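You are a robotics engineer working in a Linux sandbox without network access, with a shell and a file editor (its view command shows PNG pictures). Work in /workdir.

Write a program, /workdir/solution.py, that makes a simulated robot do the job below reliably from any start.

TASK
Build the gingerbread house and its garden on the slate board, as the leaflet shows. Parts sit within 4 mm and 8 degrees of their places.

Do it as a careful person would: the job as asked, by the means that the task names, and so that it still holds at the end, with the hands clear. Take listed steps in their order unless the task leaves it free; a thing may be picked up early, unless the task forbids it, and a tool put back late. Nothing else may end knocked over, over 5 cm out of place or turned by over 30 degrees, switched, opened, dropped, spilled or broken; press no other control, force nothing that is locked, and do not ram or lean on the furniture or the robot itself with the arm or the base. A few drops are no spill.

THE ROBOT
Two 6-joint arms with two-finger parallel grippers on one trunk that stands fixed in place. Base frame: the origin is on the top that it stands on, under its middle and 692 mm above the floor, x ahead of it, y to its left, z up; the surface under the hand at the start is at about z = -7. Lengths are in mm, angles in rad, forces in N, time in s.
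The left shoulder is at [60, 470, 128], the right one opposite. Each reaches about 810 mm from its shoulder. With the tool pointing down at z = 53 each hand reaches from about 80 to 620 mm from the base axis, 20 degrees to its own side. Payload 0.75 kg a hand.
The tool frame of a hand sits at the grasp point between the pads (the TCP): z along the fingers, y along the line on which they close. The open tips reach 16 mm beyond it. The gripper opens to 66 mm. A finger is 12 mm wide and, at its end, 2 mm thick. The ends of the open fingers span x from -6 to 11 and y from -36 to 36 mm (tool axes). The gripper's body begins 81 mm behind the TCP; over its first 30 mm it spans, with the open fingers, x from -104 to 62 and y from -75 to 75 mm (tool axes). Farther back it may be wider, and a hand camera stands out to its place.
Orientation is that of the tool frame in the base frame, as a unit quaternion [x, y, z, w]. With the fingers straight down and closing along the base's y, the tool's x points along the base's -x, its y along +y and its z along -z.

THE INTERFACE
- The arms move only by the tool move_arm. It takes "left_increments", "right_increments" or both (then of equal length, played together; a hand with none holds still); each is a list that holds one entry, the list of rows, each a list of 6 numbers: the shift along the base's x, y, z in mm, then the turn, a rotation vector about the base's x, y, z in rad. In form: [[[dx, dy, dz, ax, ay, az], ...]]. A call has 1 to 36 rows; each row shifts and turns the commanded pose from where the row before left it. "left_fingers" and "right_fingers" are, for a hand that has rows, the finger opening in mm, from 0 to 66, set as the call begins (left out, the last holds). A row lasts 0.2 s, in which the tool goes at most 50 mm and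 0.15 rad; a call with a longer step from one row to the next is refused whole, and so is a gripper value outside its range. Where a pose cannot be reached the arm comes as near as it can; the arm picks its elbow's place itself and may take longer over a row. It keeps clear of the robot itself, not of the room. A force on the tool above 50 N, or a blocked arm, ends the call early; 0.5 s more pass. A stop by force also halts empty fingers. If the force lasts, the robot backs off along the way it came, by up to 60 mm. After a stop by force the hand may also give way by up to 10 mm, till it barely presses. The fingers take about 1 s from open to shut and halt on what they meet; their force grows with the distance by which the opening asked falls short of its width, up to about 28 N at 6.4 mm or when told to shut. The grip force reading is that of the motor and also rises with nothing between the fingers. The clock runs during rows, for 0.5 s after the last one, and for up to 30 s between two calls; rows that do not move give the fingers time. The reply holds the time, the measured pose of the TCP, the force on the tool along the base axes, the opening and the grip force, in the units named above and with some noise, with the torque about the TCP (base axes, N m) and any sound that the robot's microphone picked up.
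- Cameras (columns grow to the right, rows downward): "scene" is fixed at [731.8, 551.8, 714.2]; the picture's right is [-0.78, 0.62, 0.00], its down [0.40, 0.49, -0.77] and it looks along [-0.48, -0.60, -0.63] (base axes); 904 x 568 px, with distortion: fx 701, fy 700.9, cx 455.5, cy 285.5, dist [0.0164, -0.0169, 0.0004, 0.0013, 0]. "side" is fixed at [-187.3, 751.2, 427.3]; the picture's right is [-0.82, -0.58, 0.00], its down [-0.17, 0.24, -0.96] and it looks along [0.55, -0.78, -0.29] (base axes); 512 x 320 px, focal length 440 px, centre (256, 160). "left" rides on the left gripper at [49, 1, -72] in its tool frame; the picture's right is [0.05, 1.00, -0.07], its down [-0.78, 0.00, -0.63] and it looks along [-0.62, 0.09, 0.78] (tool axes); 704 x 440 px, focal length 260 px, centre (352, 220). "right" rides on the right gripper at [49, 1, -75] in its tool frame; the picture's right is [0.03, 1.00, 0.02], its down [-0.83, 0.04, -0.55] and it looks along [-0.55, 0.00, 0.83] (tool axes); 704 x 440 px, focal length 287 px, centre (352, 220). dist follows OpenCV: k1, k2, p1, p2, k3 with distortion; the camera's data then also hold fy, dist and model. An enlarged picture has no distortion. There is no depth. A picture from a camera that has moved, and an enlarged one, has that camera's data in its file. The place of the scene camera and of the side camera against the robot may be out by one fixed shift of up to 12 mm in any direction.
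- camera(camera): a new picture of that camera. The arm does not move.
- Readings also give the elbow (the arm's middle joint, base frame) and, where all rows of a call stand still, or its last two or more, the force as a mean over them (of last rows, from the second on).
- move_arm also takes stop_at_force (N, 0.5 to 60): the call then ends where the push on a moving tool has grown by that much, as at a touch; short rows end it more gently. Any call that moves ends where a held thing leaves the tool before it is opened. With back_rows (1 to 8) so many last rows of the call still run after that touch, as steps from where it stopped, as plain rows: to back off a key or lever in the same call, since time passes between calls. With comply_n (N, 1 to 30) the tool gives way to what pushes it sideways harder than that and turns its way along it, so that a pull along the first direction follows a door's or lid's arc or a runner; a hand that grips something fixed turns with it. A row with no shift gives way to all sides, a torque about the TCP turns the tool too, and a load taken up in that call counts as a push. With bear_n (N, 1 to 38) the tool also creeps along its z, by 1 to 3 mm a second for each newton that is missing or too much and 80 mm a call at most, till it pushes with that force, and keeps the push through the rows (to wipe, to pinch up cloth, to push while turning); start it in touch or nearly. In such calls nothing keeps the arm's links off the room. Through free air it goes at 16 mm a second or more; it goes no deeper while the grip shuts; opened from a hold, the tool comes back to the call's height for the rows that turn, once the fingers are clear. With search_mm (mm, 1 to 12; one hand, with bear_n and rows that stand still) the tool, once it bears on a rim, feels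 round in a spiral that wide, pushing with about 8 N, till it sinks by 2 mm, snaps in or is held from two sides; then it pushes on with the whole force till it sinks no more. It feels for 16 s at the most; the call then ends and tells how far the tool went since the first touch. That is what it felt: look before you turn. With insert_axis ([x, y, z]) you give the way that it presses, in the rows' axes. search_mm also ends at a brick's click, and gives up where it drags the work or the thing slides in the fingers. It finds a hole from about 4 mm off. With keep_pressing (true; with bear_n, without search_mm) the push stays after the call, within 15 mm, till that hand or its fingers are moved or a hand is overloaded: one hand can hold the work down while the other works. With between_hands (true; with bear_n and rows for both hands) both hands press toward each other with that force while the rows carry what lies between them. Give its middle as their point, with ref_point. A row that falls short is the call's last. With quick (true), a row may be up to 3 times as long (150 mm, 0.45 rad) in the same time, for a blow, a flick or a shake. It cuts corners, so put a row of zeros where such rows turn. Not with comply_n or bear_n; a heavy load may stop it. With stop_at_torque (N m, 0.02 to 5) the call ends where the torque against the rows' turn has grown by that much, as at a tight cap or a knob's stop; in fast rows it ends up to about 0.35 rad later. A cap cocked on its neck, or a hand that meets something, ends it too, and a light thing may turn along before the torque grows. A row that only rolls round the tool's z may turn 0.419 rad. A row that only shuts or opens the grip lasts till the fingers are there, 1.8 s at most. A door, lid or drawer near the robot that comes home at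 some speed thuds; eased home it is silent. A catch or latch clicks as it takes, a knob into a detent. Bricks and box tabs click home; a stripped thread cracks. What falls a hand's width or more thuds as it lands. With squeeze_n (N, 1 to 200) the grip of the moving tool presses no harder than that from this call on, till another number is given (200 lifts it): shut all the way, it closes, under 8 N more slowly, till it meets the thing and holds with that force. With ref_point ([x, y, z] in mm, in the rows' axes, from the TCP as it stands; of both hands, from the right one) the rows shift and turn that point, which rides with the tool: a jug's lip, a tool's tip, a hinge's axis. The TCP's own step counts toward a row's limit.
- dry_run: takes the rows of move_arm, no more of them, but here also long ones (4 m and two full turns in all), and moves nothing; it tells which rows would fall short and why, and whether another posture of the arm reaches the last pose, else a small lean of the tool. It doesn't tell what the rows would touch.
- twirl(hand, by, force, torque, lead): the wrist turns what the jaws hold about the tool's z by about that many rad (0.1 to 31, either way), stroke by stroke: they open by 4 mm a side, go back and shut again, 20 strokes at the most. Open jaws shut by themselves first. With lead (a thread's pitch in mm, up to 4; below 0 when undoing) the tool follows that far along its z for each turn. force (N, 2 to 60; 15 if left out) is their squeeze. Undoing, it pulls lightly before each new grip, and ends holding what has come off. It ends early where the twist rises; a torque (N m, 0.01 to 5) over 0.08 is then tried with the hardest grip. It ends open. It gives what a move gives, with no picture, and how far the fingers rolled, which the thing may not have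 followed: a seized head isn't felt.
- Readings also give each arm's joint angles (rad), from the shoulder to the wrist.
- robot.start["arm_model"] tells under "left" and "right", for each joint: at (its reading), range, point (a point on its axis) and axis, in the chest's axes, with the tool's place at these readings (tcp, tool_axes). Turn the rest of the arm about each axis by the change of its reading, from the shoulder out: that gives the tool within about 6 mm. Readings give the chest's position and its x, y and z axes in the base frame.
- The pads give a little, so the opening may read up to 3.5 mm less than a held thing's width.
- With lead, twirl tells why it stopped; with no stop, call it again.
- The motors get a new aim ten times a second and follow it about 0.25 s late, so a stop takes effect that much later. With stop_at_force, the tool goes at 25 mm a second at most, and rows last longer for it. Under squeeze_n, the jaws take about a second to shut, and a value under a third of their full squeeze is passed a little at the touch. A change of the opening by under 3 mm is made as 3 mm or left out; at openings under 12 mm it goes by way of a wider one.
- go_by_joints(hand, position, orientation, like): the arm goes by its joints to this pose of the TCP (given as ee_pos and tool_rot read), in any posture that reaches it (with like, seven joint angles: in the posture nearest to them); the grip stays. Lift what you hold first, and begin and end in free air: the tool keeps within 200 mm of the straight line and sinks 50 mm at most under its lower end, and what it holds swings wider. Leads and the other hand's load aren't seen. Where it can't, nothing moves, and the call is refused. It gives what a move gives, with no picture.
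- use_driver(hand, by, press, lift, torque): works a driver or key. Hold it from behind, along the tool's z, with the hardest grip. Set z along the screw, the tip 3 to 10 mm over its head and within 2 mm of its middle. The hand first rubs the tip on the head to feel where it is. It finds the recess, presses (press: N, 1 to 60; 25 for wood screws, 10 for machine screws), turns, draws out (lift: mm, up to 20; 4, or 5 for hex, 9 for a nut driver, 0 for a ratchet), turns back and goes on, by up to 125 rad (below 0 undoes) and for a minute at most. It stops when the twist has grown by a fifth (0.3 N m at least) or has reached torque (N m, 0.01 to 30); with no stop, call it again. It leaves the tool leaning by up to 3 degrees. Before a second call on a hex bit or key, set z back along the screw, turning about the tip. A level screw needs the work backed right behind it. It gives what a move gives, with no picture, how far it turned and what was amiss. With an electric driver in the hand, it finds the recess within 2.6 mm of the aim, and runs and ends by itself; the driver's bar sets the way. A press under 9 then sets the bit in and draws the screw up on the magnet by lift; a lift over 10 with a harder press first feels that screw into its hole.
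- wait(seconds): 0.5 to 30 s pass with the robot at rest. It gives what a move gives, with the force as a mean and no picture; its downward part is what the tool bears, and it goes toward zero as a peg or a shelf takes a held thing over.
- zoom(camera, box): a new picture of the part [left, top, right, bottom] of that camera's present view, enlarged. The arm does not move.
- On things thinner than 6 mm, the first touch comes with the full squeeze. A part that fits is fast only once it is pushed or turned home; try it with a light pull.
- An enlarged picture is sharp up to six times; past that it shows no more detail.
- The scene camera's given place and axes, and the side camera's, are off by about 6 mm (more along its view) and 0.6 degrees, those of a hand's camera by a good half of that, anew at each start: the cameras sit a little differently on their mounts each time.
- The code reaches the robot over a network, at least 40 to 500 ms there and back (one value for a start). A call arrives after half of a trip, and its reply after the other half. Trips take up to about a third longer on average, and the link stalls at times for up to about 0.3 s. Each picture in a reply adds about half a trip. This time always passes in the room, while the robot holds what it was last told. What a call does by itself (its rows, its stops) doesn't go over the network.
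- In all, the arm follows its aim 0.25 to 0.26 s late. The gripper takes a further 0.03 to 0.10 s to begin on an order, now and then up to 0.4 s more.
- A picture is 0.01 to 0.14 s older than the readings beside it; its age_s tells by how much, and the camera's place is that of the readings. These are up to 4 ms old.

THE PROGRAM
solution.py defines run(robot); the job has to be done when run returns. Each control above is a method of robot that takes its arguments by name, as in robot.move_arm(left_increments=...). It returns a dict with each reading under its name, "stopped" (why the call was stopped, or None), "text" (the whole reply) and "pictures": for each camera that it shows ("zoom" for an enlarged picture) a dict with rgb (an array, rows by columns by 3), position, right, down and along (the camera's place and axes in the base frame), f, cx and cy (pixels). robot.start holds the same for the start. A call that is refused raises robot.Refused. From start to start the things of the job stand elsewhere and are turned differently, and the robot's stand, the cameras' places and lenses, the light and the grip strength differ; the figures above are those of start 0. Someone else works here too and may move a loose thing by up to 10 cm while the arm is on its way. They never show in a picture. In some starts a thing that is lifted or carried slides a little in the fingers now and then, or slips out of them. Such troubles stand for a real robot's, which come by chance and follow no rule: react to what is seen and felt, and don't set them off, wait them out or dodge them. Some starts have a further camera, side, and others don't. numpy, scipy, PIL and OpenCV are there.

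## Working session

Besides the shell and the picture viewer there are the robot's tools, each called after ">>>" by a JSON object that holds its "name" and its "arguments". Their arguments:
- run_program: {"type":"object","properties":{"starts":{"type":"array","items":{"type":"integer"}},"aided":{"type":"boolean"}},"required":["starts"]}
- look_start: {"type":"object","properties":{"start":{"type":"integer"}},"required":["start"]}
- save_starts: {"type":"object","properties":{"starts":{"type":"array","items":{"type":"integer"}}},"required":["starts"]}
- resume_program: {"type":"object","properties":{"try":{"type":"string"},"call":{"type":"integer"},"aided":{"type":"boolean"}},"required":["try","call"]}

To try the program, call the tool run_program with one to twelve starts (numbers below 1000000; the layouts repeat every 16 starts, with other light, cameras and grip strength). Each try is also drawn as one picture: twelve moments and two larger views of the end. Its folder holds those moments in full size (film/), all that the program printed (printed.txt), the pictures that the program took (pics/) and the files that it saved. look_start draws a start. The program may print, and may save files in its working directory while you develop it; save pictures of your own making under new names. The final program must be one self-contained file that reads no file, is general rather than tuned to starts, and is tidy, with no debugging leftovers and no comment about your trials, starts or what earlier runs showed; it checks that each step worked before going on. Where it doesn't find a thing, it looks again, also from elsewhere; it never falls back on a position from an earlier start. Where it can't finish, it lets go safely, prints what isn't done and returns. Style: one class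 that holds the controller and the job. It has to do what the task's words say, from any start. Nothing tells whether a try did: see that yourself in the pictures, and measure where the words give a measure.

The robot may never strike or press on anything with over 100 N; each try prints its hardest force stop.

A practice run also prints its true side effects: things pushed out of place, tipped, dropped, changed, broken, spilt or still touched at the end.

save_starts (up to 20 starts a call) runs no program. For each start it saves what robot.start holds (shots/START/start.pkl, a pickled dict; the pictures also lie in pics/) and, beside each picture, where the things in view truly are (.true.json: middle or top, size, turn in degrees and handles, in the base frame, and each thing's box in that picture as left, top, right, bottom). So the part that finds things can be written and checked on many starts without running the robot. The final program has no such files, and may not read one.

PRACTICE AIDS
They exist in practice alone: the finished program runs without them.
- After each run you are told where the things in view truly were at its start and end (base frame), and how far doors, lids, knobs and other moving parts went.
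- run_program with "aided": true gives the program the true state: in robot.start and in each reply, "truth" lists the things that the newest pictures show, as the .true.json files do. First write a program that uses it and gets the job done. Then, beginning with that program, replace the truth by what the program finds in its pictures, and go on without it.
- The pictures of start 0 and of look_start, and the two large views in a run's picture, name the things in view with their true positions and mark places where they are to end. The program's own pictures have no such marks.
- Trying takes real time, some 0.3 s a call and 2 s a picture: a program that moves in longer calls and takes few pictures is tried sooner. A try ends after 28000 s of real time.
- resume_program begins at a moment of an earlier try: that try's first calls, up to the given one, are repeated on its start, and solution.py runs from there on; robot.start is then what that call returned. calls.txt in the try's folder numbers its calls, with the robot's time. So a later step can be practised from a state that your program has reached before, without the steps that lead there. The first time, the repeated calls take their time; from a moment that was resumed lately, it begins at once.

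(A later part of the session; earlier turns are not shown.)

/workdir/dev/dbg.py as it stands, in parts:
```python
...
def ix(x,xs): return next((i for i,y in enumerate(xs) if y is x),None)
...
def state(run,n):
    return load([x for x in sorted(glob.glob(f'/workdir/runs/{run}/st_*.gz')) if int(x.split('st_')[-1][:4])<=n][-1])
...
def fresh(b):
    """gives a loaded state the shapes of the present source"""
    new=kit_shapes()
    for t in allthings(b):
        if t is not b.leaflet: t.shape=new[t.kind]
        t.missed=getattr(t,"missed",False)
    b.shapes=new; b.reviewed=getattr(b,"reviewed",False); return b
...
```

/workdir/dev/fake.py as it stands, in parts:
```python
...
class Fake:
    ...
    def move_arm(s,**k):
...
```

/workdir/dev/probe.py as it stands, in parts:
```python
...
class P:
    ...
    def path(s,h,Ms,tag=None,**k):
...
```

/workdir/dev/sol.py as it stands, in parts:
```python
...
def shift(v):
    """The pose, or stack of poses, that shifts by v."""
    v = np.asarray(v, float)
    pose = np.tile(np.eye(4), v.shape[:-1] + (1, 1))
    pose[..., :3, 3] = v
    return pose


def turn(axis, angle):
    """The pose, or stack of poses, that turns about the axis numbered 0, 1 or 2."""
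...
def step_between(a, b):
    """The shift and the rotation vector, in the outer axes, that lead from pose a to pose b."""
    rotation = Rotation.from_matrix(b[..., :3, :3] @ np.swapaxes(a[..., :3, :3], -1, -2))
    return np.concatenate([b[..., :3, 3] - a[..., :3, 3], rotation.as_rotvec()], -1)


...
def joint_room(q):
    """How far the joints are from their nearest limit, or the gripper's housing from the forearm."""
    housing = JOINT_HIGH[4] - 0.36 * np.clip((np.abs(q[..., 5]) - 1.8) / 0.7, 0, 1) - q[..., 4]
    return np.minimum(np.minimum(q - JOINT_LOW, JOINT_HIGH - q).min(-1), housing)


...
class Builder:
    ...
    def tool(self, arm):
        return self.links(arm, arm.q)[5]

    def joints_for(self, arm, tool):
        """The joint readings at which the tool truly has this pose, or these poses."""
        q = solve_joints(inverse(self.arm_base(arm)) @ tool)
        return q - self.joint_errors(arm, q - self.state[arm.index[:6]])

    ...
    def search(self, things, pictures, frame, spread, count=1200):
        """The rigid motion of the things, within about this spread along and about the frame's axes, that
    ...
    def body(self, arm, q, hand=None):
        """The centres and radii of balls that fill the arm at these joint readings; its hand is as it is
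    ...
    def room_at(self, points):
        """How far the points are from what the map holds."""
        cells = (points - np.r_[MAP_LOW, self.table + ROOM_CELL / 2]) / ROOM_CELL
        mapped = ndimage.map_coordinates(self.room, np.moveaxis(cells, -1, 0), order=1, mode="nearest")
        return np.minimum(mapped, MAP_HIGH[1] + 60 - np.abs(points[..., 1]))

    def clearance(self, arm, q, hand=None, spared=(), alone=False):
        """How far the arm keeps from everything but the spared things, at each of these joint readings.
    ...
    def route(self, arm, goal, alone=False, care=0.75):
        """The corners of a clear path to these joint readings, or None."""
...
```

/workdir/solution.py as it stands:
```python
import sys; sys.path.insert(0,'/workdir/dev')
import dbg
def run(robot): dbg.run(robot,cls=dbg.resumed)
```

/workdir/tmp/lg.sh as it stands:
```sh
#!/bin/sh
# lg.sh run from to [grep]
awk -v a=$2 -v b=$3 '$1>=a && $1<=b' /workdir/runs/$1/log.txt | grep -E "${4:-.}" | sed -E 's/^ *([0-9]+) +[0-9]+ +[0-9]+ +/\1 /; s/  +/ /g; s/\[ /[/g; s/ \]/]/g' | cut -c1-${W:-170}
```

```bash
cd /workdir; sh tmp/lg.sh 036_start175 0 260 'PLAN|TOLD|FALLEN|INSPECT|SURVEY|HALT|DONE|JUMP'; sh tmp/lg.sh 036_start175 200 260 | cut -c1-170
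```

```text
29 INSPECT roof panel slot False
53 INSPECTED False [-0. 0. 0. 0. -0. -0.] False
63 FALLEN roof panel True [394.2 325.1 32.4] tilt 90
63 SURVEY leaflet [31.7 101.5] rest True candy [250.3 -453.7 -4.8] {'scene': np.True_, 'side': np.True_}
78 TOLD Trouble: no roof panel could be got at
119 FALLEN roof panel True [371.9 310.3 32.2] tilt 90
119 SURVEY leaflet [27.6 102.1] rest True candy [250.1 -453.2 -4.8] {'scene': np.True_, 'side': np.True_}
119 PLAN roof panel -> roof 9.5 room 0 l-58,77/0S-40 end 1 14
159 DONE roof panel [1.2 -0. 0.2 -0.1 0. -0.] misfit 0.32
159 PLAN candy stick -> candy 7.6 room 0 r-15,9/0f l30,10/60 end 6 0
165 TOLD Trouble: the candy stick has been moved
202 SURVEY leaflet [28.7 99.6] rest True candy [220.2 -542.4 -4.8] {'scene': np.True_, 'side': np.True_}
202 PLAN candy stick -> candy 8.1 room 0 r-15,10/10f l50,10/60 end 6 0
222 TOLD Trouble: the fingers missed the candy stick
231 PLAN candy stick -> candy 8.3 room 0 r-15,10/10f l50,10/60 end 6 0
234 JUMP candy stick [0.6 -4.2 0. 0. -0. 0.5]
243 HALT t: 1209.2
243 TOLD Trouble: an arm was stopped: out of reach
249 TOLD Trouble: no clear way for the right arm
249 PLAN candy stick -> candy 8.6 room 0 r-15,10/10f l50,10/60 end 6 0
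249 TOLD Trouble: no clear way for the right arm
252 TOLD Trouble: no clear way for the right arm
202 SURVEY leaflet [28.7 99.6] rest True candy [220.2 -542.4 -4.8] {'scene': np.True_, 'side': np.True_}
202 PLAN candy stick -> candy 8.1 room 0 r-15,10/10f l50,10/60 end 6 0
203 travel right 13 gap 66.0 q [0.81 -0.11 2.49 -0.56 1.42 -2.97]
204 fuse ri88 | ca:146/0.89/0.7
205 set_fingers right 1 gap 23.8
207 travel right 52 gap 23.8 q [-0.32 -0.38 2.59 -0.13 1.01 2.18]
208 fuse ri83 | ca:110/0.85/0.1
209 grasp r [-1.2 -4.5 -9.7] left [0.6 0.8 0.5 0.3 0.1 -0.] P 1.8
210 grasp r [-2. -1.5 -19.2] left [0.9 1.5 0.6 0. 0.1 0.3] P 0.1
211 settle r [0.3 1. -3.3] left [-0.6 1. 1.1 -0. 0.3 0.1] P 0.6
212 pressure_after r [-1. 0.7 -2.3] left [0.1 0.8 -0.1 0. 0.1 0.1] P 0.8
213 pressure_after r [-0.1 0.6 -1.6] left [-0. 0.8 -1.4 0.2 0. 0.2] P 0.3
214 pressure_after r [-0.2 0.7 -2.9] left [-0.2 0.7 -2.9 0.2 0. 0.2] P 1.1
215 pressure_after r [-0.2 0.7 -2.9] left [-0.2 0.7 -2.9 0.2 0. 0.2] P 0.0
216 pressure_after r [-0.4 0.5 -4.3] left [-0.4 0.5 -4.3 0.2 0. 0.2] P 0.4
217 pressure_after r [-0.4 0.5 -4.3] left [-0.4 0.5 -4.3 0.2 0. 0.2] P 0.8
218 grasp r [0.1 0.1 1.] left [-0.7 -0.8 -2.6 0.1 -0.5 -0.] P -12.6
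219 set_fingers right 1 gap 0.0
220 set_fingers right 1 gap 7.9
221 withdraw r [1.1 0.9 7.9] left [-0.2 -0.8 -2.3 0. -0.3 -0.1] P -12.3
222 withdraw r [4.3 3. 31.2] left [0.6 0.7 -3.2 -0. 0.1 0.1] P -12.7
222 TOLD Trouble: the fingers missed the candy stick
223 set_fingers right 1 gap 18.2
224 back_off r [0.8 0.7 5.9] left [-1.2 -0.3 -2.1 0.1 0. -0.1] P -12.2
225 back_off r [0.6 1.3 11.7] left [-1.3 0.3 -2. 0.4 -0. -0.3] P -12.2
226 back_off r [1.9 3.2 22.6] left [-0.7 0.1 -0.6 -0.1 -0.1 -0.2] P -12.0
227 back_off r [2.6 2.9 24.] left [-0.4 -1.7 -0.3 0. -0. -0.2] P -11.2
228 back_off r [2.8 1.2 24.3] left [-0.4 0.5 0.2 0.1 0. 0.1] P -11.6
229 back_off r [2.8 3.4 24.8] left [-1. -0.3 0.5 0.1 -0.1 0.2] P -11.7
230 travel left 25 gap 65.7 q [-0.65 -0.34 1.64 0.07 1.85 -0.68]
231 travel right 20 gap 18.2 q [0.6 -0.36 1.65 0.04 1.81 0.58]
231 PLAN candy stick -> candy 8.3 room 0 r-15,10/10f l50,10/60 end 6 0
232 travel right 10 gap 18.2 q [0.74 -0.29 2.5 -0.43 1.41 1.74]
233 set_fingers right 1 gap 66.0
234 JUMP candy stick [0.6 -4.2 0. 0. -0. 0.5]
234 fuse ri93 | ca:144/0.94/4.3
235 set_fingers right 1 gap 24.4
236 travel right 21 gap 24.4 q [-0.31 -0.37 2.59 -0.15 0.99 2.2]
237 fuse ri90 | ca:109/0.91/1.0
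238 grasp r [-0.4 -3.2 -7.8] left [-0.8 -0.6 -0.1 0.2 0.3 0.2] P -1.0
239 grasp r [-3.5 -2.8 -19.8] left [0.4 0.2 0.3 0.1 -0.2 0.1] P 1.7
240 settle r [-0.2 -0.2 -3.6] left [1.3 0.4 0.3 0. -0.4 0.2] P 0.1
241 pressure_after r [0.8 -0. -3.1] left [0.5 0.3 -0.9 0.3 0.1 0.] P 1.7
242 pressure_after r [0.3 0.1 -2.4] left [0.6 -0. -1.3 0.2 -0. 0.3] P -0.6
243 HALT t: 1209.2
243 TOLD Trouble: an arm was stopped: out of reach
244 back_off r [0.8 0.7 5.9] left [0.5 -1.1 0.2 -0.5 0.1 0.1] P -12.7
245 back_off r [2.3 0.5 14.] left [-0.2 -0.4 0.9 -0.2 -0. 0.3] P -11.6
246 back_off r [3.1 2.5 25.5] left [-1.6 -1.1 0.9 0. -0.1 -0.1] P -12.2
247 back_off r [1.8 1.8 25.5] left [-1.2 -0.2 -0.7 0.2 0. 0.1] P -11.7
248 back_off r [2.1 2.6 23.9] left [-0.2 0.7 0.1 -0.3 -0. -0.1] P -12.8
249 travel left 3 gap 65.7 q [-0.64 -0.34 1.64 0.06 1.85 -0.68]
249 TOLD Trouble: no clear way for the right arm
249 PLAN candy stick -> candy 8.6 room 0 r-15,10/10f l50,10/60 end 6 0
249 TOLD Trouble: no clear way for the right arm
250 back_off r [0.8 0.6 5.9] left [-0.2 1.1 -0.5 0.1 0.2 0.1] P -12.4
251 back_off r [1.7 2.6 13.3] left [0.4 0.7 0.1 0.1 0.1 -0.1] P -12.5
252 travel left 3 gap 65.7 q [-0.63 -0.34 1.64 0.05 1.85 -0.67]
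252 TOLD Trouble: no clear way for the right arm
252 Traceback (most recent call last):
```

View /workdir/runs/036_start175/film.png

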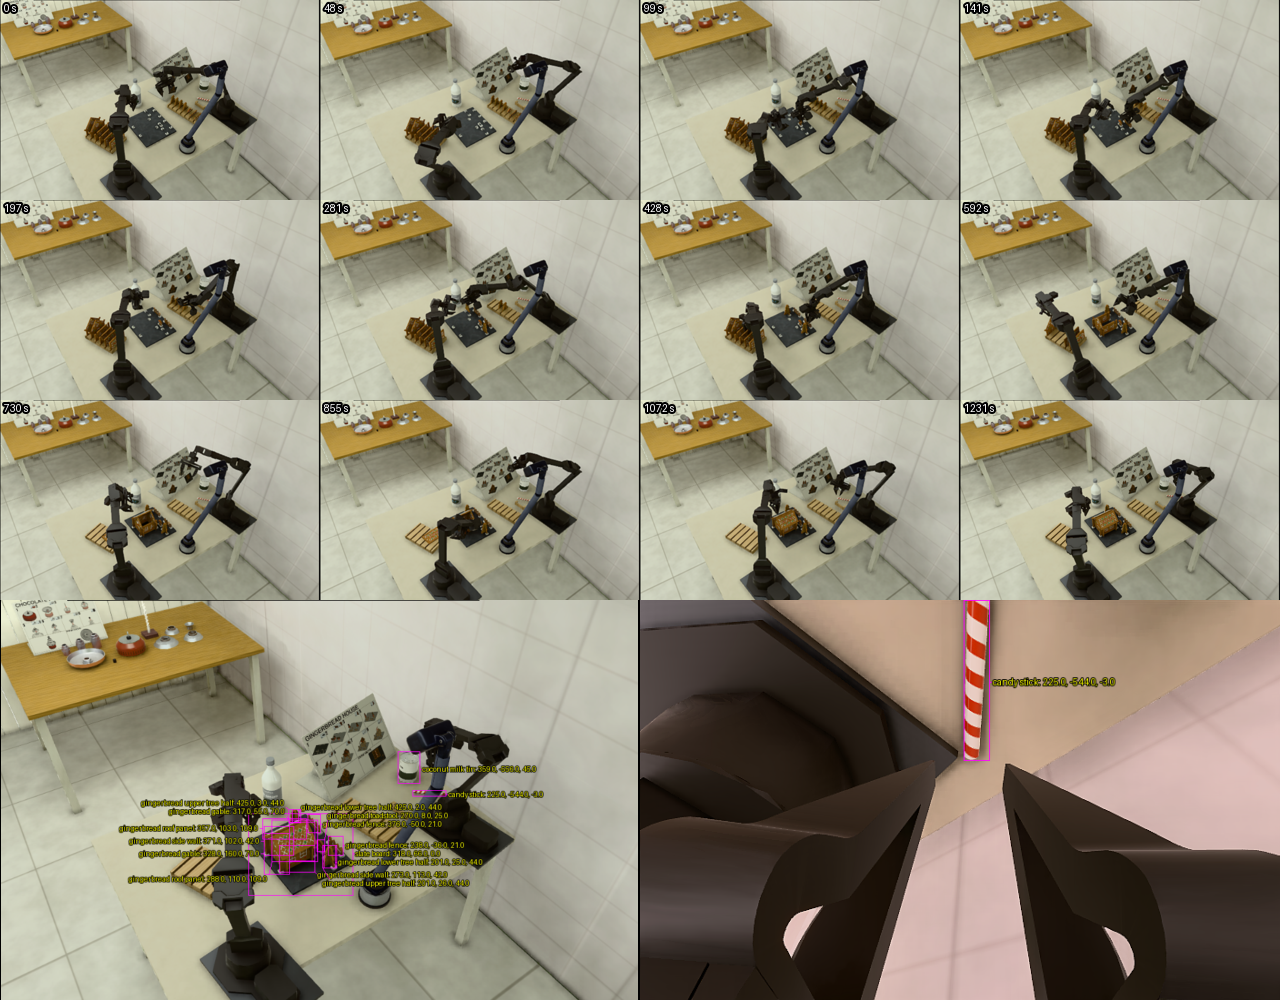

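```bash
cd /workdir && ls runs/036_start175 | grep -v '^v0\|^st_' ; tail -45 runs/036_start175/calls.txt | cut -c1-200; ls runs/034*; cat runs/034*/printed.txt | head -60; ls dev
```

```text
calls.txt
events.pkl
film
film.png
log.txt
moves.pkl
pics
printed.txt
rooms119.npy
rooms202.npy
rooms28.npy
rooms78.npy
solution.py
903 1153.0 s zoom
904 1154.1 s move_arm
905 1155.4 s move_arm
906 1156.3 s move_arm
907 1157.2 s move_arm
908 1158.0 s move_arm
909 1158.9 s move_arm
910 1159.7 s move_arm
911 1160.6 s move_arm
912 1161.5 s move_arm
913 1162.3 s move_arm
914 1164.2 s move_arm
915 1165.2 s move_arm
916 1166.3 s move_arm
917 1168.1 s move_arm
918 1169.8 s move_arm
919 1170.6 s move_arm
920 1171.7 s move_arm
921 1173.2 s move_arm
922 1174.7 s move_arm
923 1176.1 s move_arm
924 1177.6 s move_arm
925 1183.5 s move_arm
926 1188.2 s move_arm
927 1191.6 s move_arm
928 1193.4 s move_arm
929 1193.6 s zoom
930 1195.2 s move_arm
931 1202.8 s move_arm
932 1203.0 s zoom
933 1204.3 s move_arm
934 1205.5 s move_arm
935 1206.4 s move_arm
936 1207.4 s move_arm
937 1208.3 s move_arm
938 1209.2 s move_arm
939 1210.3 s move_arm
940 1211.6 s move_arm
941 1213.0 s move_arm
942 1214.5 s move_arm
943 1216.0 s move_arm
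944 1217.3 s move_arm
945 1228.7 s move_arm
946 1229.7 s move_arm
947 1231.0 s move_arm
calls.txt
film
film.png
pics
pole.txt
printed.txt
solution.py
__pycache__
dbg.py
fake.py
fallen.py
kin.py
off.py
planoff.py
probe.py
probe_again.py
probe_drop.py
probe_fric.py
probe_geo.py
probe_pole.py
probe_recover.py
probe_slip.py
probe_survey.py
replay.py
sol.py
sol_016.py
sol_023.py
sol_030.py
solution_dev.py
solution_resume.py
src_033
src_before_edge
surv.py
vis0.py
```

```bash
cd /workdir && cat dev/probe_pole.py; head -c 1500 runs/034*/pole.txt; grep -n "355\|PLATE\|plate" src/*.py
```

```text
import sys; sys.path.insert(0,'/workdir/dev')
from dbg import *
def run(robot):
    b=Builder(robot); f=open('pole.txt','w')
    for arm in b.arms:
        for rest in ([.87,.63,-.41,1.6,-1.69],[0,1.48,-.24,1.07,1.33],[.4,1.33,0,1.4,0],[-.3,2.2,0,1.2,0]):
            ws=np.arange(1.0,1.9,.03); way=[np.r_[-arm.side*w,rest] for w in ws]
            poses=[arm.command]+[b.as_read(arm,q) for q in way]
            rows=[step_between(a,c).tolist() for a,c in zip(poses,poses[1:])]
            r=robot.dry_run(**{arm.name+'_increments':[rows]})
            print(arm.name,rest,'\n',r['text'],'\n',file=f)
left [0.87, 0.63, -0.41, 1.6, -1.69] 
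 left hand would fall short: row 1, 2, 3, 4, 5, 6, 7, 8, 9, 10, 11, 12, 13, 14, 15, 16, 17, 18, 19, 20, 21, 22, 23, 24, 25, 26, 27, 28, 29, 30 (row 1: the arm would meet the other arm; short by 59.0 mm and 0.157 rad; no clear posture reaches the last pose from here; it does with the tool turned by [-0.401, -0.297, 0.14] rad about the base axes) 

left [0, 1.48, -0.24, 1.07, 1.33] 
 left hand would fall short: row 26, 27, 28, 29, 30 (row 26: the arm would meet the robot's body; short by 5.0 mm and 0.017 rad; no clear posture reaches the last pose from here; it does with the tool turned by [-0.314, -0.279, 0.314] rad about the base axes) 

left [0.4, 1.33, 0, 1.4, 0] 
 left hand would fall short: row 21, 22, 23, 24, 25, 26, 27, 28, 29, 30 (row 21: the arm would meet the robot's body; short by 9.0 mm and 0.017 rad; no clear posture reaches the last pose from here) 

left [-0.3, 2.2, 0, 1.2, 0] 
 every row is in reach 

right [0.87, 0.63, -0.41, 1.6, -1.69] 
 right hand would fall short: row 25, 26, 27, 28, 29, 30 (row 25: the arm would meet the robot's body; short by 15.0 mm and 0.035 rad; no clear posture reaches the last pose from here) 

right [0, 1.48, -0.24, 1.07, 1.33] 
 right hand would fall short: row 29, 30 (row 29: the arm would meet the robot's body; short by 14.0 mm and 0.035 rad; no clear posture reaches the last pose from here) 

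right [0.4, 1.33, 0, 1.4, 0] 
 right hand would fall short: row 21, 22, 23, 24, 25, 26, 27, 28, 29,src/60_find.py:84:        """The level poses at which templates fit their maps best. Each layer is a map and a function that
src/60_find.py:341:        plates = (ground[..., 0] < 175) & (np.abs(ground[..., 1]) > 355)
src/60_find.py:343:        unknown = (apart > 14) & ~ndimage.binary_dilation(plates | post, iterations=5)
src/60_find.py:352:            skyline = skyline + 10.0 * plates + 105.0 * post
```

```bash
cd /workdir && cat > dev/probe_guard.py <<'E'
import sys; sys.path.insert(0,'/workdir/dev')
from dbg import *
import dbg
def run(robot):
    f=open('guard.txt','w'); print(robot.start['text'],file=f)
    b=state('036_start175',243); arm=b.arms[1]
    for rows in ([[0,0,-1,0,0,0]]*12,):
        r=robot.dry_run(right_increments=[rows]); print('down',r['text'],file=f)
    p=np.array(robot.start['right_ee_pos'])
    for dx,dy in [(0,0),(10,0),(20,0),(40,0),(-10,0),(-20,0),(0,20),(0,-20),(40,60),(80,100),(100,140)]:
        r=robot.dry_run(right_increments=[[[dx,dy,12,0,0,0]]+[[0,0,-1,0,0,0]]*30]); print(dx,dy,r['text'],file=f)
    for i in range(3):
        r=robot.move_arm(right_increments=[[[0,0,-2,0,0,0]]]); print(r['text'],r['stopped'],file=f)
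E
cp dev/probe_guard.py solution.py
```

```text
(no output)
```

>>> {"name": "resume_program", "arguments": {"try": "036_start175", "call": 937, "aided": true}}

```text
start 175: the program ran to its end; ended at 1213 s after 15 calls; force stops 0; side effects: the hand isn't clear of ginger stick; picture: runs/037_start175/film.png
truly, at the start (base frame, mm): slate board middle [318.0, 66.0, 0.0], turned -6.0 degrees; gingerbread side wall middle [403.0, 369.0, 46.0], turned 106.0 degrees; gingerbread side wall middle [445.0, 381.0, 46.0], turned 106.0 degrees; gingerbread gable middle [488.0, 393.0, 74.0], turned 106.0 degrees; gingerbread gable middle [530.0, 405.0, 74.0], turned 106.0 degrees; gingerbread lower tree half middle [379.0, -215.0, 48.0], turned -84.0 degrees; gingerbread lower tree half middle [339.0, -220.0, 48.0], turned -84.0 degrees; gingerbread upper tree half middle [298.0, -224.0, 48.0], turned -84.0 degrees; gingerbread upper tree half middle [257.0, -229.0, 48.0], turned -84.0 degrees; gingerbread fence middle [135.0, -243.0, 25.0], turned 96.0 degrees; gingerbread fence middle [176.0, -238.0, 25.0], turned 96.0 degrees; gingerbread toadstool middle [217.0, -233.0, 29.0], turned 97.0 degrees; gingerbread roof panel middle [318.0, 345.0, 50.0], turned 106.0 degrees; gingerbread roof panel middle [361.0, 357.0, 50.0], turned 106.0 degrees; candy stick middle [250.0, -454.0, -3.0], turned 31.0 degrees; narrow biscuit rack middle [257.0, -229.0, 5.0], turned -84.0 degrees
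truly, at the end (base frame, mm): slate board middle [318.0, 66.0, 0.0], turned -6.0 degrees; gingerbread side wall middle [371.0, 102.0, 42.0], turned -96.0 degrees; gingerbread side wall middle [273.0, 113.0, 42.0], turned 84.0 degrees; gingerbread gable middle [328.0, 160.0, 70.0], turned 174.0 degrees; gingerbread gable middle [317.0, 55.0, 70.0], turned 174.0 degrees; gingerbread lower tree half middle [201.0, 25.0, 44.0], turned 174.0 degrees; gingerbread lower tree half middle [425.0, 2.0, 44.0], turned 174.0 degrees; gingerbread upper tree half middle [425.0, 3.0, 44.0], turned -96.0 degrees; gingerbread upper tree half middle [201.0, 26.0, 44.0], turned -96.0 degrees; gingerbread fence middle [376.0, -50.0, 21.0], turned 174.0 degrees; gingerbread fence middle [238.0, -36.0, 21.0], turned 174.0 degrees; gingerbread toadstool middle [270.0, 8.0, 25.0], turned 174.0 degrees; gingerbread roof panel middle [288.0, 110.0, 109.0], turned -96.0 degrees; gingerbread roof panel middle [357.0, 103.0, 109.0], turned 84.0 degrees; candy stick middle [225.0, -544.0, -3.0], turned 40.0 degrees; coconut milk tin middle [359.0, -556.0, 45.0], turned 128.0 degrees
```

```bash
cd /workdir && grep -v '^left_\|^chest' runs/037*/guard.txt | cut -c1-260
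```

```text
t: 1208.3
right_ee_pos: [211.8, -553.1, 13.6]
right_tool_rot: [0.937, 0.342, -0.066, 0.024]
right_ft_force: [-1.0, 1.0, 4.9]
right_wrist_torque: [0.14, 0.28, -0.08]
right_finger_gap: 24.4
right_grip_force: 0.1
right_joint angles: [-0.36, -0.251, 0.0, 2.655, -0.169, 0.815, 2.204]
right_elbow: [43.9, -463.9, 433.2]
right joints allow a turn about the tool's z of: [0.0, 0.0]
down every row is in reach
0 0 every row is in reach
10 0 every row is in reach
20 0 every row is in reach
40 0 every row is in reach
-10 0 every row is in reach
-20 0 right hand would fall short: row 1 (row 1: the arm would meet the robot's body; short by 6.0 mm and 0.0 rad; no clear posture reaches the last pose from here; it does with the tool turned by [0.401, 0.332, -0.07] rad about the base axes)
0 20 every row is in reach
0 -20 every row is in reach
40 60 every row is in reach
80 100 every row is in reach
100 140 every row is in reach
t: 1211.0
right_ee_pos: [211.8, -553.1, 13.6]
right_tool_rot: [0.937, 0.342, -0.066, 0.024]
right_ft_force: [-2.1, 0.9, 5.7]
right_wrist_torque: [0.11, 0.25, -0.05]
right_finger_gap: 24.4
right_grip_force: 0.0
right_joint angles: [-0.36, -0.25, 0.0, 2.655, -0.169, 0.815, 2.204]
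right_elbow: [43.9, -463.9, 433.2]
right joints allow a turn about the tool's z of: [0.0, 0.0]
t: 1211.9
right_ee_pos: [211.8, -553.1, 13.6]
right_tool_rot: [0.937, 0.342, -0.066, 0.024]
right_ft_force: [-2.8, 0.6, 4.7]
right_wrist_torque: [0.12, 0.3, -0.08]
right_finger_gap: 24.4
right_grip_force: 0.0
right_joint angles: [-0.36, -0.25, 0.0, 2.655, -0.169, 0.815, 2.204]
right_elbow: [43.9, -463.9, 433.2]
right joints allow a turn about the tool's z of: [0.0, 0.0]
t: 1212.7
right_ee_pos: [211.8, -553.1, 13.6]
right_tool_rot: [0.937, 0.342, -0.066, 0.024]
right_ft_force: [-1.4, 1.2, 6.0]
right_wrist_torque: [0.14, 0.31, -0.08]
right_finger_gap: 24.4
right_grip_force: 0.0
right_joint angles: [-0.36, -0.25, 0.0, 2.655, -0.169, 0.815, 2.204]
right_elbow: [43.9, -463.9, 433.2]
right joints allow a turn about the tool's z of: [0.0, 0.0]
```

```bash
cd /workdir && cat > dev/probe_guard.py <<'E'
import sys; sys.path.insert(0,'/workdir/dev')
from dbg import *
import dbg
def run(robot):
    f=open('guard.txt','w')
    def mv(tag,*rows):
        r=robot.move_arm(right_increments=[[list(map(float,x)) for x in rows]])
        t=r['text'].split('\n')
        print(tag,r['right_ee_pos'],r['stopped'],[l for l in t if 'allow' in l and 'right' in l or not l.startswith(('left','right','chest','t:'))],file=f,flush=True); return r
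    print(list(robot.start),file=f)
    mv('up',[0,0,5,0,0,0])
    mv('up',[0,0,5,0,0,0])
    for i in range(8): mv('down',[0,0,-2,0,0,0])
    mv('up',[0,0,10,0,0,0])
    mv('out',[7.6,6.4,0,0,0,0])
    for i in range(8): mv('down',[0,0,-2,0,0,0])
    mv('up',[0,0,16,0,0,0])
    mv('out',[7.6,6.4,0,0,0,0])
    for i in range(8): mv('down',[0,0,-2,0,0,0])
E
cp dev/probe_guard.py solution.py
```

```text
(no output)
```

>>> {"name": "resume_program", "arguments": {"try": "036_start175", "call": 937}}

```text
start 175: the program ran to its end; ended at 1234 s after 30 calls; force stops 0; side effects: the hand isn't clear of ginger stick; picture: runs/038_start175/film.png
truly, at the start (base frame, mm): slate board middle [318.0, 66.0, 0.0], turned -6.0 degrees; gingerbread side wall middle [403.0, 369.0, 46.0], turned 106.0 degrees; gingerbread side wall middle [445.0, 381.0, 46.0], turned 106.0 degrees; gingerbread gable middle [488.0, 393.0, 74.0], turned 106.0 degrees; gingerbread gable middle [530.0, 405.0, 74.0], turned 106.0 degrees; gingerbread lower tree half middle [379.0, -215.0, 48.0], turned -84.0 degrees; gingerbread lower tree half middle [339.0, -220.0, 48.0], turned -84.0 degrees; gingerbread upper tree half middle [298.0, -224.0, 48.0], turned -84.0 degrees; gingerbread upper tree half middle [257.0, -229.0, 48.0], turned -84.0 degrees; gingerbread fence middle [135.0, -243.0, 25.0], turned 96.0 degrees; gingerbread fence middle [176.0, -238.0, 25.0], turned 96.0 degrees; gingerbread toadstool middle [217.0, -233.0, 29.0], turned 97.0 degrees; gingerbread roof panel middle [318.0, 345.0, 50.0], turned 106.0 degrees; gingerbread roof panel middle [361.0, 357.0, 50.0], turned 106.0 degrees; candy stick middle [250.0, -454.0, -3.0], turned 31.0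 degrees; narrow biscuit rack middle [257.0, -229.0, 5.0], turned -84.0 degrees
truly, at the end (base frame, mm): slate board middle [318.0, 66.0, 0.0], turned -6.0 degrees; gingerbread side wall middle [371.0, 102.0, 42.0], turned -96.0 degrees; gingerbread side wall middle [273.0, 113.0, 42.0], turned 84.0 degrees; gingerbread gable middle [328.0, 160.0, 70.0], turned 174.0 degrees; gingerbread gable middle [317.0, 55.0, 70.0], turned 174.0 degrees; gingerbread lower tree half middle [201.0, 25.0, 44.0], turned 174.0 degrees; gingerbread lower tree half middle [425.0, 2.0, 44.0], turned 174.0 degrees; gingerbread upper tree half middle [425.0, 3.0, 44.0], turned -96.0 degrees; gingerbread upper tree half middle [201.0, 26.0, 44.0], turned -96.0 degrees; gingerbread fence middle [376.0, -50.0, 21.0], turned 174.0 degrees; gingerbread fence middle [238.0, -36.0, 21.0], turned 174.0 degrees; gingerbread toadstool middle [270.0, 8.0, 25.0], turned 174.0 degrees; gingerbread roof panel middle [288.0, 110.0, 109.0], turned -96.0 degrees; gingerbread roof panel middle [357.0, 103.0, 109.0], turned 84.0 degrees; candy stick middle [225.0, -544.0, -3.0], turned 40.0 degrees; coconut milk tin middle [359.0, -556.0, 45.0], turned 128.0 degrees
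```

```bash
cd /workdir && cat runs/038*/guard.txt | cut -c1-360
```

```text
['stopped', 'text', 't', 'left_ee_pos', 'left_tool_rot', 'left_ft_force', 'left_wrist_torque', 'left_finger_gap', 'left_grip_force', 'left_joint angles', 'left_elbow', 'right_ee_pos', 'right_tool_rot', 'right_ft_force', 'right_wrist_torque', 'right_finger_gap', 'right_grip_force', 'right_joint angles', 'right_elbow', "right joints allow a turn about the tool
up [208.1, -551.9, 14.0] None ["right joints allow a turn about the tool's z of: [0.873, -5.236]"]
up [207.4, -551.9, 19.0] None ["right joints allow a turn about the tool's z of: [0.873, -5.236]"]
down [207.8, -552.0, 19.2] None ["right joints allow a turn about the tool's z of: [0.873, -5.236]"]
down [210.0, -552.5, 18.8] None ["right joints allow a turn about the tool's z of: [0.873, -5.236]"]
down [210.8, -552.9, 18.7] None ["right joints allow a turn about the tool's z of: [0.873, -5.236]"]
down [212.4, -552.7, 16.3] None ["right joints allow a turn about the tool's z of: [0.873, -5.236]"]
down [213.7, -553.3, 14.4] None ["right joints allow a turn about the tool's z of: [0.873, -5.236]"]
down [213.7, -553.3, 14.4] None ["right joints allow a turn about the tool's z of: [0.873, -0.175]"]
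down [213.7, -553.3, 14.4] None ["right joints allow a turn about the tool's z of: [0.873, -0.175]"]
down [213.7, -553.3, 14.4] None ["right joints allow a turn about the tool's z of: [0.873, -0.175]"]
up [209.0, -552.2, 17.7] None ["right joints allow a turn about the tool's z of: [0.873, -5.236]"]
out [217.2, -546.3, 20.7] None ["right joints allow a turn about the tool's z of: [0.698, -5.236]"]
down [217.1, -546.0, 20.2] None ["right joints allow a turn about the tool's z of: [0.698, -5.236]"]
down [218.7, -546.2, 18.5] None ["right joints allow a turn about the tool's z of: [0.698, -5.236]"]
down [219.8, -546.1, 16.6] None ["right joints allow a turn about the tool's z of: [0.698, -5.236]"]
down [221.1, -546.3, 15.0] None ["right joints allow a turn about the tool's z of: [0.698, -5.236]"]
down [222.1, -546.6, 13.8] None ["right joints allow a turn about the tool's z of: [0.698, -5.236]"]
down [222.1, -546.6, 13.8] None ["right joints allow a turn about the tool's z of: [0.698, -3.491]"]
down [222.1, -546.6, 13.8] None ["right joints allow a turn about the tool's z of: [0.698, -3.491]"]
down [222.1, -546.6, 13.8] None ["right joints allow a turn about the tool's z of: [0.698, -3.491]"]
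up [216.9, -544.1, 22.3] None ["right joints allow a turn about the tool's z of: [0.698, -5.236]"]
out [225.1, -538.9, 26.5] None ["right joints allow a turn about the tool's z of: [0.698, -5.236]"]
down [225.8, -538.7, 25.9] None ["right joints allow a turn about the tool's z of: [0.698, -5.236]"]
down [227.6, -538.8, 23.6] None ["right joints allow a turn about the tool's z of: [0.698, -5.236]"]
down [229.1, -538.4, 21.5] None ["right joints allow a turn about the tool's z of: [0.698, -5.236]"]
down [230.3, -538.9, 20.0] None ["right joints allow a turn about the tool's z of: [0.698, -5.236]"]
down [230.1, -538.7, 17.6] None ["right joints allow a turn about the tool's z of: [0.698, -5.236]"]
down [230.2, -538.9, 16.4] None ["right joints allow a turn about the tool's z of: [0.698, -5.236]"]
down [230.4, -538.7, 13.8] None ["right joints allow a turn about the tool's z of: [0.698, -5.236]"]
down [230.6, -538.9, 12.4] None ["right joints allow a turn about the tool's z of: [0.698, -5.236]"]
```

```bash
cd /workdir && cat > dev/probe_guard.py <<'E'
import sys,re; sys.path.insert(0,'/workdir/dev')
from dbg import *
import dbg
def run(robot):
    f=open('guard.txt','w')
    r=robot.move_arm(right_increments=[[[20,20,30,0,0,0]]*2])
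    p=np.array(r['right_ee_pos']); P=shift(p); P[:3,:3]=Rotation.from_quat(r['right_tool_rot']).as_matrix()
    for name,R in (('same',shift(-p)@P),('x+',turn(2,np.pi*1.25)@turn(1,np.pi)),('y',turn(2,np.pi*1.5)@turn(1,np.pi))):
      print(name,R[:3,0].round(2),file=f)
      for y in (-660,-620,-590,-550,-470,-390,-350,-320,-290):
        out=[]
        for x in (100,140,180,200,210,220,230,240,260):
            A=shift((270,y,70))@R; B=shift((x,y,70))@R
            rows=[step_between(P,A).tolist(),step_between(A,B).tolist(),[0,0,-100,0,0,0]]
            t=robot.dry_run(right_increments=[rows])['text']
            m=re.search(r'\(row (\d): (.*?); short by ([\d.]+)',t)
            out.append('  ok ' if not m else '%4.0f%s'%(float(m[3])-30,'b' if 'body' in m[2] else '?') if m[1]=='3' else '  r%s%s'%(m[1],'b' if 'body' in m[2] else '?'))
        print(y,*out,file=f,flush=True)
E
cp dev/probe_guard.py solution.py
```

```text
(no output)
```

>>> {"name": "resume_program", "arguments": {"try": "036_start175", "call": 937}}

```text
start 175: the program ran to its end; ended at 1246 s after 244 calls; force stops 0; side effects: none; picture: runs/039_start175/film.png
truly, at the start (base frame, mm): slate board middle [318.0, 66.0, 0.0], turned -6.0 degrees; gingerbread side wall middle [403.0, 369.0, 46.0], turned 106.0 degrees; gingerbread side wall middle [445.0, 381.0, 46.0], turned 106.0 degrees; gingerbread gable middle [488.0, 393.0, 74.0], turned 106.0 degrees; gingerbread gable middle [530.0, 405.0, 74.0], turned 106.0 degrees; gingerbread lower tree half middle [379.0, -215.0, 48.0], turned -84.0 degrees; gingerbread lower tree half middle [339.0, -220.0, 48.0], turned -84.0 degrees; gingerbread upper tree half middle [298.0, -224.0, 48.0], turned -84.0 degrees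; gingerbread upper tree half middle [257.0, -229.0, 48.0], turned -84.0 degrees; gingerbread fence middle [135.0, -243.0, 25.0], turned 96.0 degrees; gingerbread fence middle [176.0, -238.0, 25.0], turned 96.0 degrees; gingerbread toadstool middle [217.0, -233.0, 29.0], turned 97.0 degrees; gingerbread roof panel middle [318.0, 345.0, 50.0], turned 106.0 degrees; gingerbread roof panel middle [361.0, 357.0, 50.0], turned 106.0 degrees; candy stick middle [250.0, -454.0, -3.0], turned 31.0 degrees; narrow biscuit rack middle [257.0, -229.0, 5.0], turned -84.0 degrees
truly, at the end (base frame, mm): slate board middle [318.0, 66.0, 0.0], turned -6.0 degrees; gingerbread side wall middle [371.0, 102.0, 42.0], turned -96.0 degrees; gingerbread side wall middle [273.0, 113.0, 42.0], turned 84.0 degrees; gingerbread gable middle [328.0, 160.0, 70.0], turned 174.0 degrees; gingerbread gable middle [317.0, 55.0, 70.0], turned 174.0 degrees; gingerbread lower tree half middle [201.0, 25.0, 44.0], turned 174.0 degrees; gingerbread lower tree half middle [425.0, 2.0, 44.0], turned 174.0 degrees; gingerbread upper tree half middle [425.0, 3.0, 44.0], turned -96.0 degrees; gingerbread upper tree half middle [201.0, 26.0, 44.0], turned -96.0 degrees; gingerbread fence middle [376.0, -50.0, 21.0], turned 174.0 degrees; gingerbread fence middle [238.0, -36.0, 21.0], turned 174.0 degrees; gingerbread toadstool middle [270.0, 8.0, 25.0], turned 174.0 degrees; gingerbread roof panel middle [288.0, 110.0, 109.0], turned -96.0 degrees; gingerbread roof panel middle [357.0, 103.0, 109.0], turned 84.0 degrees; candy stick middle [225.0, -544.0, -3.0], turned 40.0 degrees; coconut milk tin middle [359.0, -556.0, 45.0], turned 128.0 degrees
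```

```bash
cd /workdir && cat runs/039*/guard.txt | cut -c1-360
```

```text
same [ 0.8  0.6 -0.2]
-660   ok    ok    ok    ok    ok    ok    ok    ok    ok 
-620   16b   12b   ok    ok    ok    ok    ok    ok    ok 
-590   r2b   64b   12b    9b   ok    ok    ok    ok    ok 
-550   r2b   r2b   56b    9b    9b   ok    ok    ok    ok 
-470   r2b   r2b   72b   29b  -19b  -25b  -25b  -27b   ok 
-390   r2?   r2?   -7b  -25b  -27b  -27b  -27b   ok    ok 
-350   r2?   r2?   r2?   r2?   r2?   r2?   ok    ok    ok 
-320   r2?   r2?   r2?   r2?   r2?   r2?   r2?   r2?   ok 
-290   r1?   r1?   r1?   r1?   r1?   r1?   r1?   r1?   r1?
x+ [ 0.7  0.7 -0. ]
-660   ok    ok    ok    ok    ok    ok    ok    ok    ok 
-620   15b   10b   ok    ok    ok    ok    ok    ok    ok 
-590   r2b   63b   12b   12b    9b   ok    ok    ok    ok 
-550   r2b   r2b   64b   12b   12b   12b    1b   ok    ok 
-470   r2b   r2b   r2b   47b    9b    9b   -9b  -10b   ok 
-390   r2?   r2?   24b    4b  -10b  -10b  -10b  -11b   ok 
-350   r2?   r2?   r2?  -13b  -13b  -11b  -11b  -16b   ok 
-320   r2?   r2?   r2?   r2?   r2?   r2?   r2?   ok    ok 
-290   r2?   r2?   r2?   r2?   r2?   r2?   r2?   r2?   r2?
y [ 0.  1. -0.]
-660   ok    ok    ok    ok    ok    ok    ok    ok    ok 
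-620    4b   ok    ok    ok    ok    ok    ok    ok    ok 
-590   58b   35b   ok    ok    ok    ok    ok    ok    ok 
-550   r2b   r2b   61b   10b   10b   10b   ok    ok    ok 
-470   r2b   r2b   r2b   47b   10b   12b   12b    7b   ok 
-390   r2b   r2b   61b    9b    9b    8b   -8b   ok    ok 
-350   59b   39b  -14b   ok    ok    ok    ok    ok    ok 
-320   16b  -13b  -15b   ok    ok    ok    ok    ok    ok 
-290   -8b  -13b   ok    ok    ok    ok    ok    ok    ok 
```

```bash
cd /workdir; cat > tmp/h1.py <<'E'
import sys; sys.path.insert(0,'/workdir/dev')
from dbg import *
np.set_printoptions(precision=2,suppress=True,linewidth=200)
for n in (249,252):
    b=fresh(state('036_start175',n)); arm=b.arms[1]
    print(n,arm.q,'room',joint_room(arm.q),b.tool(arm)[:3,3], ix(b.room,b.rooms))
    for i,b.room in enumerate(b.rooms):
        c,r=b.body(arm,arm.q[None]); m=b.room_at(c)[0]-r
        home = b.joints_for(arm, shift((260, 330 * arm.side, 310)) @ turn(1, np.pi))
        t=time.time()
        print(i,b.clearance(arm,arm.q[None]),'map',m[2:].min(),m[2:].argmin()+2,c[0,m[2:].argmin()+2],'home',b.clearance(arm,home[None]),[b.route(arm,home) is not None for _ in range(4)],time.time()-t)
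E
python3 tmp/h1.py
```

```text
249 [-0.29 -0.46  2.44 -0.11  1.25  2.17] room 0.186 [ 222.91 -545.04  105.99] 0
0 [-5.] map -5.002847671508789 19 [ 278.07 -581.43  188.71] home [45.] [False, False, False, False] 3.860811948776245
1 [-5.] map -5.002847671508789 19 [ 278.07 -581.43  188.71] home [45.] [False, False, False, False] 4.0230231285095215
2 [12.44] map 12.435417175292969 22 [ 174.7  -586.56  234.96] home [45.] [True, True, True, True] 0.07297253608703613
252 [-0.28 -0.49  2.38 -0.11  1.33  2.17] room 0.16300000000000003 [ 225.96 -543.82  126.7 ] 0
0 [-8.13] map -8.131010055541992 19 [ 280.92 -579.98  209.65] home [45.] [False, False, False, False] 3.6502788066864014
1 [-8.13] map -8.131010055541992 19 [ 280.92 -579.98  209.65] home [45.] [False, False, False, False] 4.008044481277466
2 [14.28] map 14.28243637084961 22 [ 177.42 -585.19  255.59] home [45.] [True, True, True, True] 0.0731344223022461
```

```bash
cd /workdir && sed -n 300,357p src/60_find.py; sed -n 60,228p src/40_state.py
```

```text
                darker = (light[..., 1:].min(-1) + light[..., 1:].mean(-1)) / 2 - light[..., 0]
                scores[near] += np.nansum(seen * np.clip(np.tanh(darker) - 0.2, -0.3, 1), 1)
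            return scores

        tries = self.random.uniform((300, -600, self.table, -2.5, 0.4, 0.93),
                                    (760, 600, self.table, -0.65, 0.4, 1.1), (60000, 6))
        best, score = self.evolve(rate, tries, (18, 18, 0, 0.08, 0.05, 0.04))
        if score > 6:
            self.leaflet.shape = leaflet_shape(best[4], best[5] / self.scale)
            self.put(self.leaflet, shift(best[:3]) @ turn(2, best[3]), ON_TABLE)

    def find_rest(self, pictures):
        """Finds the small wooden rest that came with the candy stick."""
        self.remove(self.rest)
        section = oblong(self.rest.shape.high[:2] * self.scale - 2)
        images = [brownness(picture, 0.3) * ~self.known_mask(picture) for picture in pictures]
        low = self.level_map(pictures, images, 4, 8) - self.level_map(pictures, images, 4, 70)
        for fit, pose in self.likely_poses([(low, section)], 4, 68, np.arange(24) * np.pi / 24, 1):
            if fit > 0.42:
                self.put(self.rest, pose, ON_TABLE)

    def map_room(self, pictures):
        """Maps whatever else stands on the table: that is where the ground is neither bare nor under a known
        thing. The wary map takes all of it to be tall; the lean one leaves out what the cameras see through."""
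        ground = map_points(ROOM_CELL, self.table)
        heights = (np.arange(60) + 0.5) * ROOM_CELL
        cells = (ground[:, :, None] + np.outer(heights[heights < TALLEST], Z)).astype(np.float32)
        apart = np.full(ground.shape[:2], np.inf)
        for thing in self.things:
            local = carry(inverse(self.model(thing)), ground + Z * (self.middle(thing)[2] - self.table))
            apart = np.minimum(apart, np.maximum(thing.shape.low - local, local - thing.shape.high).max(-1))
        plain, empty = np.zeros((2,) + cells.shape[:3])
        for picture in pictures:
            patches, known = bare_patches(picture), self.known_mask(picture)
            pixels, depth = project(picture, ground[(apart > 12) & (apart < 36)])
            beside_things = pick(patches, pixels[in_frame(picture, pixels, depth)])
            of_table = np.bincount(beside_things, minlength=patches.max() + 1) > 25
            pixels, depth = project(picture, cells)
            seen = in_frame(picture, pixels, depth, 1) & pick(self.unhidden(picture), pixels / 8)
            plain += seen * pick(np.where(known, 0.3, np.where(patches > 0, 1, -0.4)), pixels)
            empty += seen * pick(np.where(known, 0.5, np.where(of_table[patches] & (patches > 0), 1, -0.25)), pixels)
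        plates = (ground[..., 0] < 175) & (np.abs(ground[..., 1]) > 355)
        post = length(ground[..., :2] - (-7, 0)) < 56
        unknown = (apart > 14) & ~ndimage.binary_dilation(plates | post, iterations=5)
        footing = ndimage.binary_opening((plain[..., :3].mean(-1) < 0) & unknown, np.ones((3, 3)))
        footing = ndimage.binary_dilation(footing, iterations=2) & unknown
        filled = ndimage.binary_opening(footing[..., None] & (empty < 0.2), np.ones((2, 2, 2)))
        joined = ndimage.binary_dilation(filled, iterations=2)
        rooted = ndimage.binary_propagation(filled & (cells[..., 2] < 40), mask=joined)
        mast = mast_distance(ground[:, :, None] + np.outer(heights, Z)) < 0
        self.rooms = []
        for skyline in (footing * TALLEST, ((filled & rooted) * (cells[..., 2] - self.table)).max(-1), 0):
            skyline = skyline + 10.0 * plates + 105.0 * post
            skyline[:, [0, -1]] = TALLEST
            distances = ndimage.distance_transform_edt((heights > skyline[..., None]) & ~mast)
            self.rooms.append((distances.astype(np.float32) - 0.5) * ROOM_CELL)
        self.room = self.rooms[0]

        for rack in self.racks:
            rack.stock, rack.studied = [self.add_thing(kind) for kind in rack.shape.contents], False
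        self.parts = self.racks[0].stock + self.racks[1].stock + [self.candy]
        self.places = [Record(step=step, kind=kind, on=self.board, pose=pose, gates=gates, play=IN_PLACE)
                       for step, entries in enumerate(LEAFLET) for kind, pose, gates in entries]

    def make_arm(self, name, side):
        arm = Record(name=name, side=side, shoulder=shift(SHOULDER * (1, side, 1)), held=None,
                     index=self.add_states(ARM_ERRORS), lead_doubt=100.0, claim=np.zeros((0, 6)))
        self.read(arm, self.robot.start)
        arm.command = shift(self.as_read(arm, arm.q)[:3, 3]) @ turn(1, np.pi)
        arm.lead = step_between(self.aim(arm, arm.q, 0), arm.command)
        return arm

    def read(self, arm, reply):
        mirror = np.array([-arm.side, 1, 1, -arm.side, 1, -arm.side])
        arm.q = np.delete(reply[arm.name + "_joint angles"], 2) * mirror
        arm.gap = reply[arm.name + "_finger_gap"]
        frames = link_frames(arm.q)
        axes = frames[range(6), :3, JOINT_AXES]
        torques = (np.cross(axes, frames[3, :3, 3] - frames[:, :3, 3]) @ reply[arm.name + "_ft_force"] / 1000
                   + axes @ reply[arm.name + "_wrist_torque"])
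        arm.effort = (TARE * joint_loads(arm.q) - torques) / STIFFNESS  # how far each motor pulls ahead of its joint

    def other(self, arm):
        return self.arms[arm is self.arms[0]]

    # ------------------------------------------------------------------------------- the filter's state

    @property
    def scale(self):
        return self.state[0]

    @property
    def table(self):
        return self.state[1]

    def add_states(self, deviations):
        index = len(self.state) + np.arange(len(deviations))
        self.state = np.pad(self.state, (0, len(index)))
        self.covariance = np.pad(self.covariance, (0, len(index)))
        self.loosen(index, deviations)
        return index

    def loosen(self, index, deviations):
        self.covariance[index, index] += np.square(deviations)

    def forget(self, index, deviations):
        self.state[index] = self.covariance[index] = self.covariance[:, index] = 0
        self.loosen(index, deviations)

    def add_thing(self, kind):
        return Record(kind=kind, shape=self.shapes[kind], index=self.add_states(np.zeros(6)), on=None, arm=None,
                      place=None, astray=False, shown=0, matched=0.0)

    def put(self, thing, pose, play, on=None, arm=None, pivot=np.zeros(3)):
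        """Takes the thing to be at this pose, riding on another thing, in a hand or on the table."""
        self.remove(thing)
        self.things.append(thing)
        thing.on, thing.arm, thing.pivot, thing.play, thing.missed = on, arm, pivot, play, False
        thing.seat = inverse(self.carrier_pose(thing)) @ pose @ shift(pivot)
        if on:
            thing.seat[:3, 3] /= self.scale
        if arm:
            arm.held = thing
        self.forget(thing.index, play[0])

    def remove(self, thing):
        """Takes the thing's whereabouts to be unknown."""
        self.things = [other for other in self.things if other is not thing]
        if thing.arm:
            thing.arm.held = None
        thing.on = thing.arm = thing.place = None

    def lose(self, part):
        """Notes where the part was last known to be, and that it has to be searched for."""
        part.trace, self.surveyed = self.pose(part), False
        self.remove(part)

    def riders(self, thing):
        return [other for other in self.things if other.on is thing]

    def as_read(self, arm, q):
        """The tool's pose as the robot itself reckons it from these joint readings."""
        return arm.shoulder @ link_frames(q)[..., 5, :, :]

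    def joint_errors(self, arm, q):
        errors = self.state[arm.index]
        return errors[:6] + errors[6:12] * joint_loads(q) + errors[24:]

    def arm_base(self, arm):
        return arm.shoulder @ twist(self.state[arm.index[12:18]])

    def links(self, arm, q):
        """Where the links truly are at these joint readings."""
        return self.arm_base(arm) @ link_frames(q + self.joint_errors(arm, q))

    def tool(self, arm):
        return self.links(arm, arm.q)[5]

    def joints_for(self, arm, tool):
        """The joint readings at which the tool truly has this pose, or these poses."""
        q = solve_joints(inverse(self.arm_base(arm)) @ tool)
        return q - self.joint_errors(arm, q - self.state[arm.index[:6]])

    def carrier_pose(self, thing):
        return self.pose(thing.on) if thing.on else self.tool(thing.arm) if thing.arm else shift(self.table * Z)

    def sized(self, pose):
        """A pose whose place is given at the kit's nominal size, at its true size."""
        return shift(pose[:3, 3] * (self.scale - 1)) @ pose

    def pose(self, thing):
        seat = self.sized(thing.seat) if thing.on else thing.seat
        return self.carrier_pose(thing) @ seat @ twist(self.state[thing.index]) @ shift(-thing.pivot)

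    def model(self, thing):
        """Maps the thing's nominal shape into the base frame."""
        return self.pose(thing) * (self.scale, self.scale, self.scale, 1)

    def middle(self, thing):
        return carry(self.model(thing), thing.shape.middle)

    def distances(self, thing, points):
        """How far points in the base frame are from the thing."""
        return shape_distance(thing.shape, carry(inverse(self.model(thing)), points))

    def lens_pose(self, camera, q=None):
        base = self.links(camera.arm, camera.arm.q if q is None else q)[5] if camera.arm else np.eye(4)
        return base @ camera.mount @ twist(self.state[camera.index])

    def tool_motion(self, arm, q):
        """How the tool moves with each entry of the state: six rows of a twist and one of growth."""
        links = self.links(arm, q)
        axes = links[range(6), :3, JOINT_AXES]
        joints = np.r_[np.cross(links[:, :3, 3], axes).T, axes.T]
        motion = np.zeros((7, len(self.state)))
        motion[:6, arm.index] = np.c_[joints, joints * joint_loads(q), adjoint(self.arm_base(arm)),
                                      np.zeros((6, 6)), joints]
        return motion

    def lens_motion(self, picture):
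        camera = picture.camera
        motion = self.tool_motion(camera.arm, picture.q) if camera.arm else np.zeros((7, len(self.state)))
        motion[:6, camera.index] = adjoint(picture.pose)
        return motion

    def thing_motion(self, thing):
        pose = self.pose(thing)
        if thing.on:
            motion = self.thing_motion(thing.on)
        else:
            motion = self.tool_motion(thing.arm, thing.arm.q) if thing.arm else np.zeros((7, len(self.state)))
            motion[2, 1] = not thing.arm
            motion[[0, 1, 2, 6], 0] = np.r_[-pose[:3, 3], 1] / self.scale
        motion[:6, thing.index] = adjoint(pose @ shift(thing.pivot))
        return motion

    def correct(self, prior, tracks):
        """One Kalman step from the prior state; gives the new state and its covariance."""
        information, pull = np.zeros_like(self.covariance), np.zeros_like(prior)
        for track in tracks:
            weighted = track.rows.T * track.weights
            gathered = weighted @ track.rows @ track.motion
            information += track.motion.T @ gathered
            pull += track.motion.T @ (weighted @ track.offsets + gathered @ (track.state - prior))
        covariance = np.linalg.solve(np.eye(len(prior)) + self.covariance @ information, self.covariance)
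        return prior + covariance @ pull, (covariance + covariance.T) / 2
```

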